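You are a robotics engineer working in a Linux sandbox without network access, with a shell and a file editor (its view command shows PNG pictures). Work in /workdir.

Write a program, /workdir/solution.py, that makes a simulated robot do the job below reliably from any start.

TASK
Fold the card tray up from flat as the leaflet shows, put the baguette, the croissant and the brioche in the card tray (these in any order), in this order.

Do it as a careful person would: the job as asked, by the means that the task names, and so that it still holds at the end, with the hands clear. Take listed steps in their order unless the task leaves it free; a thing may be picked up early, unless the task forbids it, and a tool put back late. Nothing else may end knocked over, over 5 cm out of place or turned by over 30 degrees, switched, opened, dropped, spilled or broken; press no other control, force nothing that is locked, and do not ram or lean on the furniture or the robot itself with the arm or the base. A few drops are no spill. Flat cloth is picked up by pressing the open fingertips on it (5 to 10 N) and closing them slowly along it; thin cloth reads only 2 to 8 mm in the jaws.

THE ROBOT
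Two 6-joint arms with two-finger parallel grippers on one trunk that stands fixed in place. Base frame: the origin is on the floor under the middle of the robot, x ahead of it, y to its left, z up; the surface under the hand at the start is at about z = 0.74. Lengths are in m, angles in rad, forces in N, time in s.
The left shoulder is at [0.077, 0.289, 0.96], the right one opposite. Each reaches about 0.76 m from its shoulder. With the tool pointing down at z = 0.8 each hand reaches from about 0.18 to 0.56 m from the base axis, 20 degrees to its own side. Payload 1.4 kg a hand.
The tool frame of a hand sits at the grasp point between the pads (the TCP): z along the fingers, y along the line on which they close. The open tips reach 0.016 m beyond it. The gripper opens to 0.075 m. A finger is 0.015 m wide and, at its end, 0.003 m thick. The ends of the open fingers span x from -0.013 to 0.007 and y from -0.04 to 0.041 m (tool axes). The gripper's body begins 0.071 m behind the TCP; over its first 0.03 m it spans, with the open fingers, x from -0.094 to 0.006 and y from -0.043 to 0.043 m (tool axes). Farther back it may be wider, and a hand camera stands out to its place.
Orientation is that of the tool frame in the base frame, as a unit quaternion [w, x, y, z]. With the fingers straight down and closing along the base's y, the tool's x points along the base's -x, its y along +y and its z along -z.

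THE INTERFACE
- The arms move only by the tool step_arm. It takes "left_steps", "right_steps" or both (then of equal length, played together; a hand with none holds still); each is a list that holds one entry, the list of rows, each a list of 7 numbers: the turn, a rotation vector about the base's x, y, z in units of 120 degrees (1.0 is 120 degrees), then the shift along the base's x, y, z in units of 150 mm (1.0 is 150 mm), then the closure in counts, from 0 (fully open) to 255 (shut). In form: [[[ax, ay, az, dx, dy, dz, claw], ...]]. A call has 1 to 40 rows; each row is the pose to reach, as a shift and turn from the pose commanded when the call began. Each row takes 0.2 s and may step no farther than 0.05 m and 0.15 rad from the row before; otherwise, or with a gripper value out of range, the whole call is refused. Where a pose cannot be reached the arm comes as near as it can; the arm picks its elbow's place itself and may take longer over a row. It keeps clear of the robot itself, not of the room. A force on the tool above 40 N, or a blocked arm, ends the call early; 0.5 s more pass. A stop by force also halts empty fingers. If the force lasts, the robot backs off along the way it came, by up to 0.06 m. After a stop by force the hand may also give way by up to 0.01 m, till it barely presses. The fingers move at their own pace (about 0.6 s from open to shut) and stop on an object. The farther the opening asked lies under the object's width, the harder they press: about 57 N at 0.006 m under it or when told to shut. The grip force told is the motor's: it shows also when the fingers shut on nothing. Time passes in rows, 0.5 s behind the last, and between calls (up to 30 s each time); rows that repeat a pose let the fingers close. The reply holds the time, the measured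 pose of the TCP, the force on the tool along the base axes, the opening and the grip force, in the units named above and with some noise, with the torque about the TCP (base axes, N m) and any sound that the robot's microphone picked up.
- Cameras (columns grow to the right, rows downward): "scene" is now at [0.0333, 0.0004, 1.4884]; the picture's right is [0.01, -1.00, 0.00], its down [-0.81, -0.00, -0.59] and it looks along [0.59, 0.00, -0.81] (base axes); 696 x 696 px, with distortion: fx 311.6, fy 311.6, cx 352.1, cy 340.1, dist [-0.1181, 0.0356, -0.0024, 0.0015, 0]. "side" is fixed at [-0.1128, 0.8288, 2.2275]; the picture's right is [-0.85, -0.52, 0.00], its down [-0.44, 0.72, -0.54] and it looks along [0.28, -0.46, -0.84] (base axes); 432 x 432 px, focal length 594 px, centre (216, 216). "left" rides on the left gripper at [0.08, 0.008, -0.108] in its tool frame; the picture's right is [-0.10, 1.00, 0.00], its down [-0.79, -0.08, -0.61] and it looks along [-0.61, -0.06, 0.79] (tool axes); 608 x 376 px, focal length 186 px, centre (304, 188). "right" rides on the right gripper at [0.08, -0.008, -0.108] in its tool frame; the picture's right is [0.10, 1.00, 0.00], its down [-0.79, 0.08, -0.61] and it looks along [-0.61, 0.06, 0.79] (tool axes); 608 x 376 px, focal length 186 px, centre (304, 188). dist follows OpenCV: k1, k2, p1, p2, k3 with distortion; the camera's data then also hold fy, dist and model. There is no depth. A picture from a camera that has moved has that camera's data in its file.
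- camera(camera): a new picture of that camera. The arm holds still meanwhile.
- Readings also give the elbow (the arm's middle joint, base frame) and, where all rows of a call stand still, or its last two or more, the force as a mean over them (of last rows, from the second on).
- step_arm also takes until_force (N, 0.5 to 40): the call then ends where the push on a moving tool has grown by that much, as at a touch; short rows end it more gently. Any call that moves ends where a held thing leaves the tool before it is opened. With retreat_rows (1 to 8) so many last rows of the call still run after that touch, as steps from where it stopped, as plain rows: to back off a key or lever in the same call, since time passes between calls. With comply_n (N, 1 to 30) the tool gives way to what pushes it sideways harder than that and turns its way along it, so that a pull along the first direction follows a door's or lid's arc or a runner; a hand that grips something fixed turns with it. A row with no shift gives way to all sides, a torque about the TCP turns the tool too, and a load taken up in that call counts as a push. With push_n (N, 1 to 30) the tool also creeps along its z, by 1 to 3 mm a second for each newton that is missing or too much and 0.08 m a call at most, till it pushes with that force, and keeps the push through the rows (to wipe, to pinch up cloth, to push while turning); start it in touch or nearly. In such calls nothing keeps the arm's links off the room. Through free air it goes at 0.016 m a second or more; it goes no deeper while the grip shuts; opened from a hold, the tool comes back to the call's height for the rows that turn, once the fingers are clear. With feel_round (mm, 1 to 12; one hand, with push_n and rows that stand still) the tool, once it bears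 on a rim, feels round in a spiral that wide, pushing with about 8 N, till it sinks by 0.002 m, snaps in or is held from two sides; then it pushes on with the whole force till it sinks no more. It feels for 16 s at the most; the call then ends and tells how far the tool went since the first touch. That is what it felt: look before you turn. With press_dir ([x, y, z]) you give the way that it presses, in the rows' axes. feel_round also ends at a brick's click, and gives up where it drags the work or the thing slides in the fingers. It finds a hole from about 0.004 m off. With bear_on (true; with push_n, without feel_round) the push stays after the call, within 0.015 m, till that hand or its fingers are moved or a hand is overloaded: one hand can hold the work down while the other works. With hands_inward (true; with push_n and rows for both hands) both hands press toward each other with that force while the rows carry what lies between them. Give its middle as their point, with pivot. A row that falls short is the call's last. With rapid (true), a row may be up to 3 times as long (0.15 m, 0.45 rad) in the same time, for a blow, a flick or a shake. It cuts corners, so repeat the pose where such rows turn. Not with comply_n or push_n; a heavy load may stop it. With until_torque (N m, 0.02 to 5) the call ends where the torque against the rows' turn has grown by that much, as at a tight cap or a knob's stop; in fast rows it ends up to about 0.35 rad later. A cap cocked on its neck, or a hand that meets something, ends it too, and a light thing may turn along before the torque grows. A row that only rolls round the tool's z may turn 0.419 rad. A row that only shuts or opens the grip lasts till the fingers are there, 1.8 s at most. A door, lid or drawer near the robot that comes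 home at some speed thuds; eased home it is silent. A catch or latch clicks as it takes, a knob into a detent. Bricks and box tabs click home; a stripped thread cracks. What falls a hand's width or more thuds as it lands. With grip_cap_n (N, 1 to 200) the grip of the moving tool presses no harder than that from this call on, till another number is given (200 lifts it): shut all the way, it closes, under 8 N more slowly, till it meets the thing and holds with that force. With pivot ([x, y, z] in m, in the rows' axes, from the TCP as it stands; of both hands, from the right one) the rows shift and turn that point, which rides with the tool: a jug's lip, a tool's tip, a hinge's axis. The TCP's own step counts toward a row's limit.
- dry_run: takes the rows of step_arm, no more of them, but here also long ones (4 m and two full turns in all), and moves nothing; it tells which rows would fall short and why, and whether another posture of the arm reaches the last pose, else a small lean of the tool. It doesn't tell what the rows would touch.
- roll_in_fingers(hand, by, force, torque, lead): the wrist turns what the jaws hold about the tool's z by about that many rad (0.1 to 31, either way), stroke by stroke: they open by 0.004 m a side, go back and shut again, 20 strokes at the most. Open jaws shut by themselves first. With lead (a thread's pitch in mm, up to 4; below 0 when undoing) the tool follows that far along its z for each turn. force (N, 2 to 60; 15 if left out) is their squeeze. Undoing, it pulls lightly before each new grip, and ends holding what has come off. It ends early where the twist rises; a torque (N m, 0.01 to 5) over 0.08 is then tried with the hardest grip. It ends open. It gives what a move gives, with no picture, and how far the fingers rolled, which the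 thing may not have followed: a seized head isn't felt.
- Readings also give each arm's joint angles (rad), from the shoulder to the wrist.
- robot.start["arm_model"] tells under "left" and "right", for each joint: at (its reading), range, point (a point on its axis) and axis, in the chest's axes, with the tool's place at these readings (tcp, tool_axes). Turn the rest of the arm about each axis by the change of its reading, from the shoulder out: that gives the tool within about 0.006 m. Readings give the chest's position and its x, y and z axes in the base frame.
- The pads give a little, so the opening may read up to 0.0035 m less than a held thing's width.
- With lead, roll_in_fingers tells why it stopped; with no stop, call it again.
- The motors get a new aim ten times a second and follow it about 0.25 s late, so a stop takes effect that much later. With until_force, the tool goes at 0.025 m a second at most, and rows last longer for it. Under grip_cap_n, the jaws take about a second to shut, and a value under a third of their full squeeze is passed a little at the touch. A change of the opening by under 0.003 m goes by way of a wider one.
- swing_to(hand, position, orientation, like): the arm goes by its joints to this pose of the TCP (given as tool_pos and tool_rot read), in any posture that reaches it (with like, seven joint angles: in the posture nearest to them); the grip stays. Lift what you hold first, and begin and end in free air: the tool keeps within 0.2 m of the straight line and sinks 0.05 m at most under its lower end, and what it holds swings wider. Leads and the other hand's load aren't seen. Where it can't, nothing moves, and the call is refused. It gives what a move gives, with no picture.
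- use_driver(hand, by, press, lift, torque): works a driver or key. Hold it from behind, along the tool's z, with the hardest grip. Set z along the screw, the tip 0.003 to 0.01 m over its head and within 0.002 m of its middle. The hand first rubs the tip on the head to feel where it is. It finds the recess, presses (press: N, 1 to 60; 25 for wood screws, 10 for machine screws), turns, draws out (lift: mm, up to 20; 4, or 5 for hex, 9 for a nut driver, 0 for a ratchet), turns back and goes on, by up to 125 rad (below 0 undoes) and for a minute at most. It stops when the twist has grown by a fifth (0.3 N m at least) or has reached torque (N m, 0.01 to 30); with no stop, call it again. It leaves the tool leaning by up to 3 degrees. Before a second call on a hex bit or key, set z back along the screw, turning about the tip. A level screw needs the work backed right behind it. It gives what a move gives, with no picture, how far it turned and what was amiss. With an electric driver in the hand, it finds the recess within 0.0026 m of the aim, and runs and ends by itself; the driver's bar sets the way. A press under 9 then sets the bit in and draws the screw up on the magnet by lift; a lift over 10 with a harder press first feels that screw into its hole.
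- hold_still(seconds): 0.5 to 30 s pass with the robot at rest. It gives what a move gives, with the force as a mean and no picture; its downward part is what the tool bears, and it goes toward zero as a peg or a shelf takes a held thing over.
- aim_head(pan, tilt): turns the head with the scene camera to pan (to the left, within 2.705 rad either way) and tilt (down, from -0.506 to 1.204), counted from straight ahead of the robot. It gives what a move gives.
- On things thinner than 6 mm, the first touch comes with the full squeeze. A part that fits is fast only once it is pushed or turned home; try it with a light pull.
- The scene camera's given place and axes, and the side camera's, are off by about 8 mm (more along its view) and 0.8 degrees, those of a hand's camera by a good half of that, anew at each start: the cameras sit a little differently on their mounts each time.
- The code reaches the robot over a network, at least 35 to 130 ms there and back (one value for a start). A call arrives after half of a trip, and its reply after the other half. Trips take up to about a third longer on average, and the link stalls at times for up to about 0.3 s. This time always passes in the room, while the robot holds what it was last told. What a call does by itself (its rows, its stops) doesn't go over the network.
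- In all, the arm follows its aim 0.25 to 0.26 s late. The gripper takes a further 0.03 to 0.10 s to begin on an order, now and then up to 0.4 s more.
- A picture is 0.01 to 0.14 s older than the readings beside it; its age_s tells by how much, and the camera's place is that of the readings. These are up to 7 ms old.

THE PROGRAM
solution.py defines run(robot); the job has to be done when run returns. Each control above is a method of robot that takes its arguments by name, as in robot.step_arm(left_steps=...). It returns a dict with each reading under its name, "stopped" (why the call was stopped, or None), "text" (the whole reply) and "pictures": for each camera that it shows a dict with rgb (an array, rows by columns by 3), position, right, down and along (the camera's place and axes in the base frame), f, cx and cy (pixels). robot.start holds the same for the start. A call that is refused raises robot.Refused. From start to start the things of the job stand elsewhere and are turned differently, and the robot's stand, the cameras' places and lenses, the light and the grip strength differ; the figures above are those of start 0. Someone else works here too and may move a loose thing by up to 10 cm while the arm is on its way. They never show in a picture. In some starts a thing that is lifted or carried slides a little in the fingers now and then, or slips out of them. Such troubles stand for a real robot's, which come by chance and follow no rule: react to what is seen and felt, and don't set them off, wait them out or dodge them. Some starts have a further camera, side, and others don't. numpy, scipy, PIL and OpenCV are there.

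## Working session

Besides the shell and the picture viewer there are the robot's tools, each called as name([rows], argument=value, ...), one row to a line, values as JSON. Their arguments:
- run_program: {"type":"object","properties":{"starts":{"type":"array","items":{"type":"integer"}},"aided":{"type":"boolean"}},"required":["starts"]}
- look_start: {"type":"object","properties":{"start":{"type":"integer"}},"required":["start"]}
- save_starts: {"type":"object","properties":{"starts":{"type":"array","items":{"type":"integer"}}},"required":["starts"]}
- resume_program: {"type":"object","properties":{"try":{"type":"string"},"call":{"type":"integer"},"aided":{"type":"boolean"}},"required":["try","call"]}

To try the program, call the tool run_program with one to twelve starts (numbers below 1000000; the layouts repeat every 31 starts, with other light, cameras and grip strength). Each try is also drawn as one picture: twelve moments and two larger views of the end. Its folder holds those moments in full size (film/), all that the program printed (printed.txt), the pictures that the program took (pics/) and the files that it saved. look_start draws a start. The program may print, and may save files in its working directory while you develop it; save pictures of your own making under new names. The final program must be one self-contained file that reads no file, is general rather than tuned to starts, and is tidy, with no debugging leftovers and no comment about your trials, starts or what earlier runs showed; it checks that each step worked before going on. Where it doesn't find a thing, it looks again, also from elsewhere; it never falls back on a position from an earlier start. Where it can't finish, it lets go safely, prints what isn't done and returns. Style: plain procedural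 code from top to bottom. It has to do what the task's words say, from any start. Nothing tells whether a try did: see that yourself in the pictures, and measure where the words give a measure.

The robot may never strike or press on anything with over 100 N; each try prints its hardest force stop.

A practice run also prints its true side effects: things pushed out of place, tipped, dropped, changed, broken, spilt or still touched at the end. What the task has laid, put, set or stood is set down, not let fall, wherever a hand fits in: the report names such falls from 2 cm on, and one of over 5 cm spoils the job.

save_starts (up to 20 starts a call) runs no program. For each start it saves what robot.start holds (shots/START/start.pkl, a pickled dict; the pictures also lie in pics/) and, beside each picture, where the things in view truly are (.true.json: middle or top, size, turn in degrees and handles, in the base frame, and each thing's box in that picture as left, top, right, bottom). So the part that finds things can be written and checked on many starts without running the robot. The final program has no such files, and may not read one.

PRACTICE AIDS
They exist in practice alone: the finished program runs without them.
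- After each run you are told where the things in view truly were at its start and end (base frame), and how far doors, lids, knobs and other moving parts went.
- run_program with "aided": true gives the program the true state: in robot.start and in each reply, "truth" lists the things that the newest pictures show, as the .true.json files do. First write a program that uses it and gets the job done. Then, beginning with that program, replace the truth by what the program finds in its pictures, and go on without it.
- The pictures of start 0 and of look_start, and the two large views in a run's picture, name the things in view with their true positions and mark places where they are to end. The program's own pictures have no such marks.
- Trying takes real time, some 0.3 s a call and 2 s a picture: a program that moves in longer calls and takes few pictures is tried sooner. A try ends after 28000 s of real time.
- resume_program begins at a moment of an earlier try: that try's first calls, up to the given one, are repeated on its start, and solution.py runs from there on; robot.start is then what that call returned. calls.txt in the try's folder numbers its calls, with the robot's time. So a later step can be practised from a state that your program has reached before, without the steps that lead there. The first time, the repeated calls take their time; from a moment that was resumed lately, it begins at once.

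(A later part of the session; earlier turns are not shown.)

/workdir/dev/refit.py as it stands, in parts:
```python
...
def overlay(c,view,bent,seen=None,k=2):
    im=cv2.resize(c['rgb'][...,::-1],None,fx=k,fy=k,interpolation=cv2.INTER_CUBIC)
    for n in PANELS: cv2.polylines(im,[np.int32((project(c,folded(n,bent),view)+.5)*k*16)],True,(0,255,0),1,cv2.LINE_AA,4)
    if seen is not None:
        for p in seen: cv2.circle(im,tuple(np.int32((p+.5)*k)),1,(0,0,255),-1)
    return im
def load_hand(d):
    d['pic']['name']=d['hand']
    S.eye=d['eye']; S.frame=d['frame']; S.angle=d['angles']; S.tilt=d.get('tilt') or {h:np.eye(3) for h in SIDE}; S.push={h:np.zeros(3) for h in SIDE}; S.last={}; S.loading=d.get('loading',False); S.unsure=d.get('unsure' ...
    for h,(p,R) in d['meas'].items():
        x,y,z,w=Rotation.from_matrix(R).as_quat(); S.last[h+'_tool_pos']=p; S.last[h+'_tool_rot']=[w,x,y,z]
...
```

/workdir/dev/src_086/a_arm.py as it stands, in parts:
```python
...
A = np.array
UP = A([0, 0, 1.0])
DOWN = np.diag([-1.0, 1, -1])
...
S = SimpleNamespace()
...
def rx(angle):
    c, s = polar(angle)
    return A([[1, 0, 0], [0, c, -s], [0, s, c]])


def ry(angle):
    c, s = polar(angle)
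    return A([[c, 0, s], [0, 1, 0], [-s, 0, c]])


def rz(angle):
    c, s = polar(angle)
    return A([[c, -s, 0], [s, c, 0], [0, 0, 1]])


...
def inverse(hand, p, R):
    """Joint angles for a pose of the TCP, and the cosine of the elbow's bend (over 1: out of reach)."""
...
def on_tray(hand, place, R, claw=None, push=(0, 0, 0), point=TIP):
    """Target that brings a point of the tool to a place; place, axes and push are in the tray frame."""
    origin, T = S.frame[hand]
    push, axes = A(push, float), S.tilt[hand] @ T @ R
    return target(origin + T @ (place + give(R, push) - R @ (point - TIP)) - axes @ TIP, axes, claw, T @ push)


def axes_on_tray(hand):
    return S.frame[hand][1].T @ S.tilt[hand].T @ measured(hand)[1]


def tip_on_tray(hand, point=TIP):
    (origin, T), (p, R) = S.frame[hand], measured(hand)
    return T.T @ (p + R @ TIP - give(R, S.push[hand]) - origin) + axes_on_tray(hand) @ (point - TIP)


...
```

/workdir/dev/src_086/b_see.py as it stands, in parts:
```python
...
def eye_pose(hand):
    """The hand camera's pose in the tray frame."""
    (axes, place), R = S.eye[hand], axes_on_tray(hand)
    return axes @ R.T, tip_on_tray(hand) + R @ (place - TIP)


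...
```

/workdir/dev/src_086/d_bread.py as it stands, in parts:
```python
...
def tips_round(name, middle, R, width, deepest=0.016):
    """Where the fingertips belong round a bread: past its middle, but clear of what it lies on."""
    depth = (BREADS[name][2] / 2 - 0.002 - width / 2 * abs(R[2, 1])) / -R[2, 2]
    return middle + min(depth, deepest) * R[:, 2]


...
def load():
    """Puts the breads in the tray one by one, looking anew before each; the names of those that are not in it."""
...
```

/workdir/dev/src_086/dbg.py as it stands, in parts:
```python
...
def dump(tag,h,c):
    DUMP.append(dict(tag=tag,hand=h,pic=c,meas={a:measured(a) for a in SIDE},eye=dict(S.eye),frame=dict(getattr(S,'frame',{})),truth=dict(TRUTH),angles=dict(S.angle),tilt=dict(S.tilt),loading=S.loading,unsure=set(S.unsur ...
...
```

View /workdir/runs/086_start23/film.png

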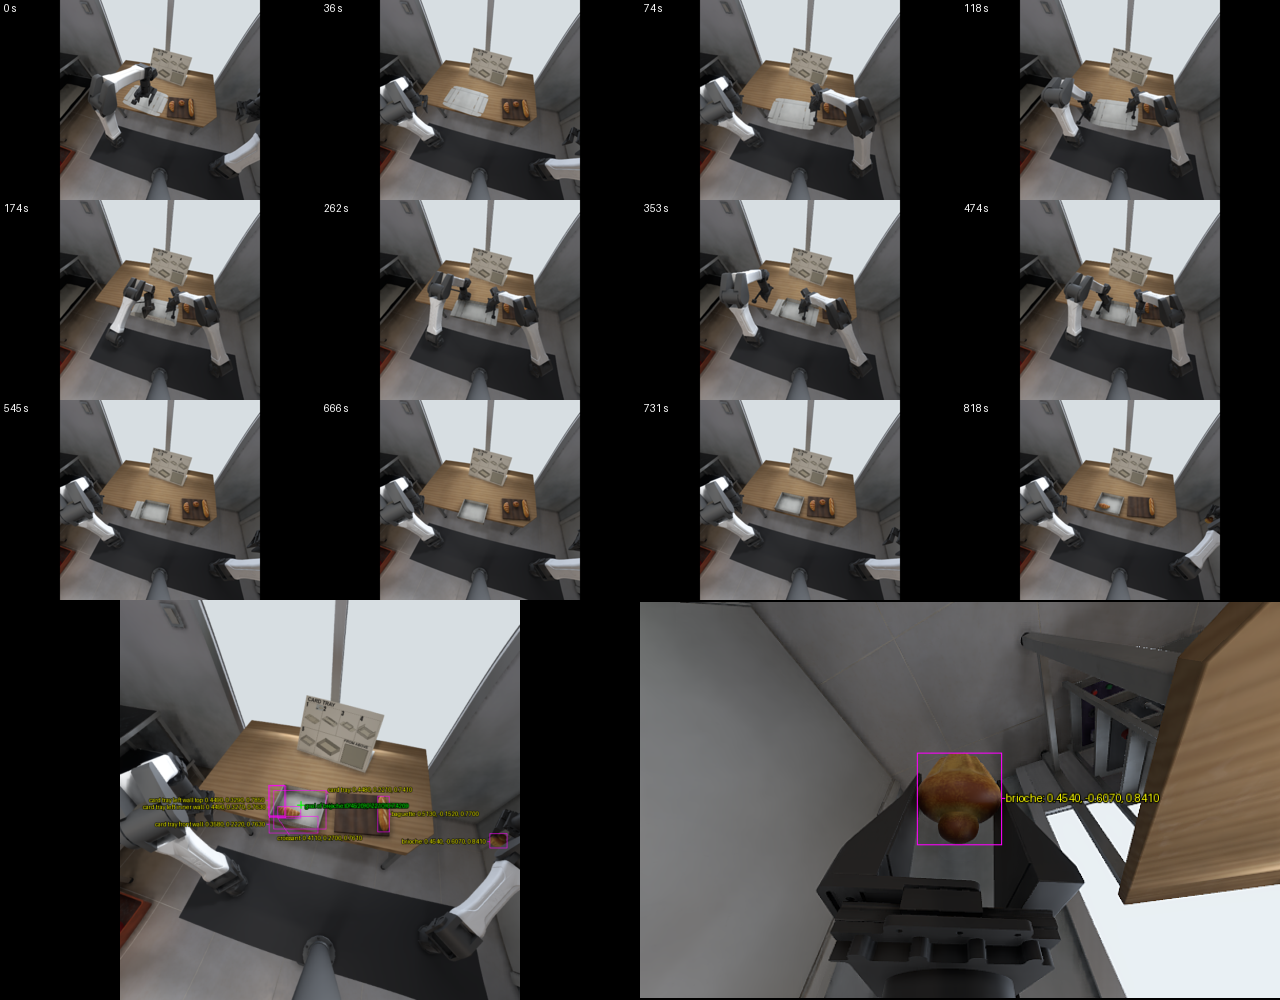

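```bash
cd /workdir && tail -32 runs/086_start23/calls.txt | cut -c1-170; python3 - <<'E'
import sys; sys.path.insert(0,'dev')
from refit import *
DD=pickle.load(open('runs/086_start23/dump.pkl','rb'))
for d in DD[-5:]:
    if d['hand']:
        p,R=d['meas'][d['hand']]; q,st=inverse(d['hand'],p,R); print(d['tag'],p.round(3),R[:,2].round(2),R[:,1].round(2),q.round(2),round(st,2),d['truth']['brioche']['centre'],d['frame']['right'][0])
d=[d for d in DD if d['tag']=='locate'][-1]; e=[d for d in DD if d['tag']=='bread'][-1]
load_hand(d); a=overlay(d['pic'],eye_pose('right'),S.angle,k=1); load_hand(e); b=overlay(e['pic'],eye_pose('right'),S.angle,k=1)
cv2.imwrite('v/a.png',np.hstack([a,b]))
E
grep "fit" runs/086_start23/log.txt | tail -2
```

```text
697 775.1 s step_arm
698 777.9 s step_arm
699 778.2 s camera
700 783.4 s dry_run
701 787.1 s step_arm
702 787.2 s dry_run
703 788.7 s step_arm
704 788.8 s camera
705 789.0 s dry_run
706 790.0 s step_arm
707 790.1 s dry_run
708 791.7 s step_arm
709 791.8 s dry_run
710 793.2 s step_arm
711 793.3 s camera
712 793.6 s dry_run
713 795.0 s step_arm
714 795.1 s dry_run
715 797.3 s step_arm
716 798.5 s hold_still
717 798.6 s dry_run
718 800.3 s step_arm
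719 800.4 s dry_run
720 805.2 s step_arm
721 805.3 s camera
722 806.0 s dry_run
723 809.0 s step_arm
724 809.1 s dry_run
725 809.9 s step_arm
726 810.9 s swing_to
727 812.8 s step_arm
728 817.8 s step_arm
bread [ 0.494 -0.064  0.843] [ 0.45  0.02 -0.89] [0.04 1.   0.04] [0.52 0.71 1.44 0.58 1.78 0.53] 0.37 [0.529, -0.064, 0.78] [0.4491 0.227  0.7471]
bread [ 0.528 -0.06   0.775] [ 0.43  0.03 -0.9 ] [0.03 1.   0.05] [0.49 0.95 1.28 0.51 1.75 0.5 ] 0.51 [0.529, -0.064, 0.78] [0.4491 0.227  0.7471]
locate [0.418 0.168 0.862] [ 0.1   0.48 -0.87] [-0.99  0.09 -0.06] [ 0.9   1.19  0.47  1.02  1.35 -0.55] 0.97 [0.429, 0.162, 0.88] [0.4491 0.227  0.7471]
bread [0.418 0.168 0.862] [ 0.1   0.48 -0.87] [-0.99  0.09 -0.06] [ 0.9   1.19  0.47  1.02  1.35 -0.55] 0.97 [0.429, 0.162, 0.88] [0.4153 0.2278 0.7426]
   fit 415 627 0.037 [-0.1  0.1 -0.6] [10.9  0.8 -0.5] []
   fit 34 63 0.009 [ 0.3 -0.1 -0.3] [33.8  0.   4.5] []
```

View /workdir/v/a.png

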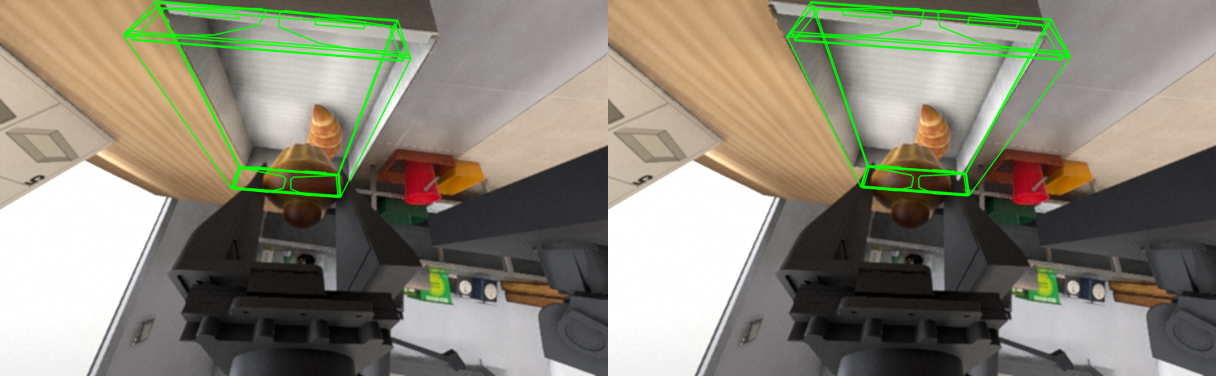

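```bash
cd /workdir && python3 - <<'E'
import sys; sys.path.insert(0,'dev')
from refit import *
DD=pickle.load(open('runs/086_start23/dump.pkl','rb'))
d=[d for d in DD if d['tag']=='locate'][-1]; load_hand(d); h='right'
R=rz(90)@ry(-32)@rx(-6)@DOWN; berth=A([-0.036,-0.063,0.024])
for z in (-0.005,0.088,0.098):
    t=on_tray(h,tips_round('brioche',berth,R,0.05)+z*UP,R); print(t[0].round(3),t[1][:,2].round(2),inverse(h,*t[:2]))
print(tip_on_tray(h),axes_on_tray(h).round(2),R.round(2))
E
ls runs/086_start23 | head -5; grep -n "" runs/086_start23/printed.txt | tail -3; sed -n '/BREAD/,$p' runs/086_start4/log.txt | grep -v 'option\|gripped\|^survey\|^    #\|  bread\|true' | sed 's/  */ /g' | cut -c1-130 | head -50
```

```text
[0.411 0.165 0.766] [ 0.16  0.56 -0.81] (array([ 0.8998,  1.0541,  1.1752,  0.3249,  1.3486, -0.5426]), np.float64(0.5947111362254304))
[0.411 0.165 0.859] [ 0.16  0.56 -0.81] (array([ 0.8998,  0.9244,  1.0381,  0.5917,  1.3486, -0.5426]), np.float64(0.6989953882761389))
[0.411 0.165 0.869] [ 0.16  0.56 -0.81] (array([ 0.8998,  0.9173,  1.0113,  0.6257,  1.3486, -0.5426]), np.float64(0.7179402933389395))
[-0.0287 -0.0525  0.1002] [[-0.04 -1.    0.04]
 [-0.9   0.05  0.44]
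 [-0.44 -0.02 -0.9 ]] [[-0.   -0.99  0.1 ]
 [-0.85  0.06  0.53]
 [-0.53 -0.09 -0.84]]
calls.txt
dump.pkl
film
film.png
log.txt
1:Not done: no bread is in it; stopped in row 19 (right hand): the arm was blocked; the commanded pose is now the measured one
BREAD baguette left
 see 0.85 1 [-4.6995 -5.0658] 0 [ 0.435 -0.1 ]
 touch [ 31.3 -231.8 11.2] [ 38.8787 -234.1851 20.7967] 0.0747 [-4.2, 4.9, 4.9]
 see 0.69 1.06 [-5. -7.5] 0 [ 0.43 -0.1075]
 fit 18 32 0.001 [-0.1 -0.1 -0. ] [16.1 -9. -1. ] []
 touch [ 32.8 -238.7 18.8] [ 36.1527 -240.361 9.966 ] 0.0417 [-7.0, 6.8, 9.1]
 let go 0.0579 0.1
TROUBLE the tray is not where it was
 fit 355 589 0.0 [-0. 0.2 0.3] [10.1 4.3 -0.6] []
BREAD brioche right
 see 0.64 0.94 [-1.7665 -3.8098] 0 [ 0.4675 -0.19 ]
 touch [ 74.5 -323.9 9. ] [ 78.8909 -321.738 13. ] 0.0747 [-1.6, 1.4, 6.2]
 see 0.63 0.94 [-3.341 2.4298] 0 [ 0.4675 -0.1875]
 fit 178 203 0.013 [ 0. -0. -0.4] [ 2.4 0.9 -3.2] []
 locate right [0.3999 0.1326 0.7458] [1.7 1.2 0.2]
 see 0.77 0.94 [1.2682 2.7316] 0 [0.3675 0.0775]
 touch [-37.2 -62.6 3.5] [-35.7557 -62.7018 9.6805] 0.0534 [-3.1, -3.1, 2.8]
 let go 0.0696 0.1
 fit 354 622 0.023 [ 0. 0.2 -0. ] [12. 4.1 -0.6] []
BREAD croissant right
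 see 0.44 0.94 [ 5.3709 -2.6697] 12 [ 0.545 -0.245]
 touch [ 163.7 -369.5 9.4] [ 171.0048 -365.9116 13. ] 0.0747 [-5.6, -2.2, 5.7]
 see 0.41 0.94 [-9.7359 -1.4011] 0 [ 0.54 -0.245]
 fit 101 105 0.0 [ 0. -0. -0.] [ 0.8 -8.5 -0.5] []
 locate right [0.3974 0.1398 0.7431] [1.6 1.2 0.2]
 see 0.32 0.94 [5.9683 3.6982] -6 [0.3675 0.1625]
 touch [-45.2 33.1 4.9] [-41.9567 36.673 3.8995] 0.0438 [-5.6, -7.8, 7.8]
 let go 0.0597 0.1
 fit 362 628 0.067 [-0. 0.2 0.1] [-4.5 4.4 -0.6] []
BREAD baguette left
 see 0.74 1.06 [ 2.797 -7.5623] 0 [ 0.4375 -0.0975]
 touch [ 41.7 -224.7 16.6] [ 45.7674 -228.7335 20.7967] 0.0747 [-6.8, 6.9, 4.6]
 see 0.64 1.06 [ 2.8118 -2.493 ] 3 [ 0.4375 -0.1 ]
 fit 16 20 0.008 [ 0. -0. 0.1] [25.6 0.1 -0.2] []
 touch [ 43.6 -231.4 15.4] [ 46.3433 -232.1623 15.3652] 0.0408 [-7.6, 7.5, 5.3]
 let go 0.057 0.1
TROUBLE the tray is not where it was
 fit 353 608 0.067 [-0.1 0.2 -0.1] [-4.4 4.6 -0.6] []
BREAD baguette left
 see 0.88 1 [-9.7031 -7.5587] 0 [ 0.425 -0.0925]
 see 0.77 1 [ 5. -5.] 0 [ 0.43 -0.0975]
 touch [ 36. -225. 16.6] [ 40.409 -228.7511 20.7967] 0.075 [-7.0, 6.4, 5.9]
 see 0.7 1 [2.5 0. ] 0 [ 0.4325 -0.0975]
 fit 24 27 0.007 [ 0. -0. 0.1] [27.7 -0.6 -0.4] []
 touch [ 41.1 -230.3 15.5] [ 43.3008 -229.2727 15.3549] 0.0408 [-5.3, 4.5, 6.3]
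 let go 0.0567 0.1
TROUBLE the tray is not where it was
 fit 361 618 0.068 [-0. 0.2 0. ] [-4.4 4.5 -0.6] []
BREAD baguette left
 see 0.89 1 [-7.2066 -5.0605] 0 [ 0.4225 -0.0925]
```

```bash
cd /workdir && grep -n "swing_to" runs/086_start28/calls.txt | head -4; n=$(grep -n "swing_to" runs/086_start28/calls.txt | sed -n 3p | cut -d: -f1); sed -n "$((n-20)),$((n))p" runs/086_start28/calls.txt | grep -v dry_run | tr '\n' ';'; echo; for s in 16 29 24 1 23 7 4 8 19 22 28; do echo == $s; sed -n '/STEP fold_wall (-1,)/,/STEP fold_ears/p' runs/086_start$s/log.txt | grep '^   \(shut\|rolled\|faces\|round\|grip\|up\)\|NOTE\|STEP' | awk '{ if($1=="STEP") printf "\n   "; else if ($1=="NOTE") printf "NOTE | "; else {s=$0; sub(/.*\[/,"",s); sub(/\].*/,"",s); gsub(/\./,"",s); n=split(s,f," "); a=""; for(i=1;i<=NF;i++) if($i ~ /^[FB]=/) a=$i; printf "%s %s w%s z%s %s | ", substr($1,1,2),$2,$5,f[3],a} }' | sed 's/\.[0-9]//g; s/[FB]=/a/g' | cut -c1-420; done
```

```text
1:1 1.8 s swing_to
2:2 2.8 s swing_to
266:266 284.9 s swing_to
267:267 285.8 s swing_to
246 261.1 s step_arm;248 263.2 s step_arm;250 266.3 s step_arm;252 267.6 s step_arm;254 270.9 s step_arm;256 273.1 s step_arm;258 276.2 s step_arm;260 277.7 s step_arm;262 281.0 s step_arm;264 282.2 s step_arm;265 284.0 s step_arm;266 284.9 s swing_to;
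== 16

   sh 12,1 w35 z1  | ro 5,13 w35 z5 a50 | sh 7,2 w35 z1 a22 | ro 1,11 w35 z6 a70 | sh 11,2 w30 z1 a36 | ro 4,11 w30 z5 a85 | sh 15,2 w22 z4 a51 | fa 8,8 w2 z0 a89 | ro -1,14 w1 z5 a140 | ro -6,10 w24 z-2 a73 | gr 6,10 w1 z3 a91 | up -20,77 w30 z-2 a83 | 
   sh 7,5 w35 z-0  | ro -9,-2 w35 z3 a48 | sh -0,2 w36 z-0 a17 | ro -12,-6 w36 z1 a64 | sh 5,4 w22 z0 a21 | fa -1,27 w2 z7 a75 | ro -14,9 w1 z13 a137 | ro 3,19 w24 z3 a72 | gr 15,21 w1 z3 a94 | up -14,73 w30 z-2 a85 | 
   
== 29

   sh 14,2 w35 z1  | ro 3,17 w35 z7 a50 | sh 8,2 w35 z2 a22 | ro -1,15 w35 z7 a70 | NOTE | sh 19,3 w22 z1 a49 | fa 11,8 w1 z-1 a92 | ro -2,19 w1 z6 a140 | ro -4,9 w24 z-2 a76 | gr 7,10 w1 z2 a91 | up -21,77 w30 z-2 a81 | 
   sh 7,3 w35 z1 a2 | ro -14,-6 w35 z2 a47 | sh 8,2 w22 z-1 a13 | fa -2,6 w0 z-3  | 
   sh 14,1 w22 z-2 a18 | fa 20,18 w3 z2 a43 | ro -1,17 w2 z8 a96 | ro -4,13 w23 z1 a48 | gr -3,23 w1 z5 a89 | up -15,74 w30 z-2 a84 | 
   
== 24

   sh 7,2 w35 z1  | ro 5,5 w35 z2 a50 | sh 3,3 w34 z3 a21 | ro 1,2 w34 z2 a70 | sh 5,2 w31 z2 a33 | ro 5,4 w31 z2 a82 | sh 10,3 w24 z3 a47 | fa 3,9 w1 z-1 a90 | ro -5,5 w1 z3 a139 | ro -3,7 w24 z3 a71 | gr -0,11 w1 z1 a90 | up -20,76 w30 z-3 a84 | 
   sh 8,3 w35 z-1  | ro -2,7 w35 z6 a50 | sh 2,4 w36 z-0 a18 | ro -3,7 w36 z7 a67 | sh 2,3 w33 z0 a28 | ro -1,7 w33 z5 a80 | sh 9,5 w22 z-0 a52 | fa 5,10 w1 z-0 a90 | ro -8,10 w1 z5 a140 | ro -7,13 w24 z1 a72 | gr 4,12 w1 z-1 a91 | up -16,74 w30 z-2 a86 | 
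   
== 1

   sh 8,4 w35 z2  | ro 3,11 w35 z4 a51 | sh 2,5 w36 z2 a21 | ro -1,9 w36 z4 a69 | sh 3,5 w34 z1 a28 | ro 1,9 w34 z4 a76 | sh 13,6 w22 z3 a44 | fa 3,16 w1 z3 a91 | ro -8,16 w1 z5 a140 | ro -4,13 w24 z-2 a70 | gr 4,13 w1 z2 a91 | up -16,80 w30 z-3 a85 | 
   sh 4,6 w35 z-0  | ro -5,2 w35 z4 a49 | sh 1,5 w36 z-1 a16 | ro -6,-0 w36 z3 a64 | sh 2,6 w35 z-1 a24 | ro -5,0 w34 z3 a72 | sh 11,8 w22 z0 a39 | fa 0,23 w1 z5 a90 | ro -14,10 w1 z10 a139 | ro -6,16 w24 z1 a76 | gr 8,16 w1 z0 a92 | up -17,76 w30 z-2 a86 | 
   
== 23

   sh 17,0 w34 z1  | ro 4,1 w34 z0 a49 | sh 3,3 w34 z1 a20 | ro -4,-3 w34 z0 a68 | sh 9,3 w21 z3 a29 | fa 6,21 w4 z19 a69 | ro -24,9 w1 z5 a136 | ro 9,4 w24 z3 a73 | gr 12,7 w1 z2 a91 | up -20,77 w30 z-2 a83 | 
   sh 6,5 w35 z0 a2 | ro -1,12 w35 z11 a51 | sh 3,5 w35 z-0 a21 | ro -1,12 w34 z12 a70 | sh 11,5 w22 z0 a52 | fa 7,10 w1 z-1 a91 | ro -5,15 w1 z9 a140 | ro -7,13 w24 z2 a77 | gr 5,13 w1 z0 a91 | up -16,73 w30 z-3 a85 | 
   
== 7

   sh 12,2 w35 z3 a2 | ro 6,4 w35 z1 a51 | sh 3,3 w35 z2 a19 | ro 4,3 w35 z2 a68 | sh 2,3 w32 z1 a32 | ro 6,3 w32 z2 a83 | NOTE | sh 13,3 w22 z-0 a54 | fa 3,10 w1 z0 a91 | ro -3,5 w1 z2 a140 | ro -5,7 w24 z3 a72 | gr 1,9 w1 z0 a90 | up -20,77 w30 z-2 a86 | 
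   sh 6,4 w35 z0  | ro 0,8 w35 z6 a51 | sh 3,3 w35 z0 a21 | ro -1,8 w35 z8 a70 | sh 2,3 w33 z0 a30 | ro -1,8 w33 z9 a80 | NOTE | NOTE | sh 9,7 w24 z0 a46 | fa 9,15 w1 z1 a92 | ro -5,13 w1 z6 a140 | NOTE | 
   sh 6,2 w21 z-1 a72 | fa 4,3 w1 z-2 a91 | ro -11,7 w1 z7 a139 | ro -8,11 w24 z1 a76 | gr -5,13 w1 z1 a89 | up -16,74 w30 z-2 a86 | 
   
== 4

   sh 18,1 w35 z3  | ro 6,3 w35 z1 a49 | sh 4,2 w35 z2 a21 | ro -0,-0 w34 z2 a70 | sh 13,3 w21 z2 a38 | fa -1,18 w1 z10 a89 | ro -12,10 w1 z5 a138 | ro -5,10 w24 z-2 a70 | gr 1,10 w0 z1 a89 | up -22,78 w30 z-2 a82 | 
   sh 6,2 w36 z0  | ro -2,6 w36 z8 a50 | sh 1,5 w36 z-0 a19 | ro -3,5 w35 z7 a66 | sh 1,1 w33 z0 a28 | ro -2,5 w33 z7 a78 | sh 10,6 w21 z-0 a49 | fa 3,13 w0 z1 a92 | ro -8,11 w1 z10 a141 | ro -9,12 w24 z1 a76 | gr 5,13 w0 z0 a92 | up -15,74 w30 z-2 a85 | 
   
== 8

   sh 5,2 w35 z1  | ro 3,4 w35 z4 a51 | sh 2,3 w34 z1 a20 | ro -0,2 w34 z2 a70 | sh 2,3 w32 z1 a30 | ro 1,5 w32 z4 a79 | sh 3,3 w30 z2 a34 | ro 4,7 w30 z4 a84 | sh 7,3 w22 z2 a54 | fa 5,8 w1 z-1 a91 | ro -2,8 w1 z3 a140 | ro -3,8 w23 z2 a72 | gr -4,10 w1 z0 a91 | up -22,79 w30 z-3 a87 | 
   sh 8,4 w35 z0  | ro -1,6 w35 z4 a49 | sh -2,3 w36 z0 a17 | ro -3,7 w36 z8 a69 | sh 1,3 w34 z1 a26 | ro -2,7 w33 z6 a79 | sh 4,3 w30 z-0 a38 | ro -1,8 w1 z4 a137 | ro -10,9 w23 z1 a78 | gr 4,9 w1 z1 a90 | up -14,75 w30 z-2 a86 | 
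   
== 19

   sh 10,1 w35 z1 a4 | ro 5,2 w35 z1 a52 | sh 3,2 w35 z2 a20 | ro 3,1 w35 z2 a69 | NOTE | sh 7,4 w22 z0 a53 | fa 4,8 w1 z-2 a91 | ro -9,-0 w1 z1 a139 | ro -8,9 w24 z-3 a72 | gr -2,10 w1 z1 a90 | up -21,76 w30 z-3 a85 | 
   sh 4,4 w35 z1  | ro 1,13 w35 z11 a51 | sh 5,4 w34 z1 a22 | ro 1,13 w34 z11 a72 | sh 9,4 w25 z0 a50 | fa 8,5 w2 z-3 a89 | ro -4,13 w2 z6 a138 | ro -8,11 w24 z2 a72 | gr 4,13 w1 z1 a91 | up -17,72 w30 z-3 a86 | 
   
== 22

   sh 12,1 w35 z1  | ro 7,10 w35 z4 a51 | sh 9,2 w35 z1 a20 | ro 5,8 w34 z4 a70 | sh 11,1 w30 z0 a34 | ro 7,9 w30 z4 a84 | sh 14,3 w22 z2 a52 | fa 8,9 w1 z-0 a91 | ro -2,10 w1 z3 a140 | ro -3,9 w24 z-3 a72 | gr 4,10 w1 z2 a90 | up -20,76 w30 z-3 a83 | 
   sh 4,3 w36 z-1  | ro -5,1 w35 z3 a48 | sh -1,2 w36 z-0 a16 | ro -8,-0 w36 z4 a64 | sh 1,3 w35 z0 a22 | ro -6,-0 w35 z3 a71 | sh 12,7 w22 z-0 a42 | fa 1,20 w1 z5 a90 | ro -13,8 w2 z10 a139 | ro -6,13 w23 z2 a77 | gr 7,14 w1 z0 a92 | up -16,73 w30 z-2 a86 | 
   
== 28

   sh 9,2 w35 z1  | ro 3,12 w35 z5 a51 | sh 4,3 w35 z2 a22 | ro 0,10 w35 z4 a70 | sh 5,2 w34 z1 a27 | ro 2,10 w34 z6 a76 | sh 7,1 w33 z1 a30 | ro 3,10 w32 z4 a80 | sh 10,2 w30 z1 a37 | ro 5,10 w30 z4 a87 | sh 13,3 w21 z3 a54 | fa 7,8 w1 z0 a92 | ro -1,12 w1 z4 a141 | ro -5,9 w24 z-2 a72 | gr 3,10 w1 z2 a91 | up -22,78 w30 z-3 a84 | 
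   sh 4,3 w36 z0  | ro -7,-2 w36 z4 a48 | sh -1,3 w36 z-1 a18 | ro -8,-3 w36 z1 a65 | NOTE | 
   sh 11,6 w22 z1 a35 | fa 0,24 w1 z7 a90 | ro -12,8 w1 z12 a139 | ro -7,13 w24 z0 a82 | gr 11,14 w1 z0 a92 | up -17,73 w30 z-2 a86 | 
   
```

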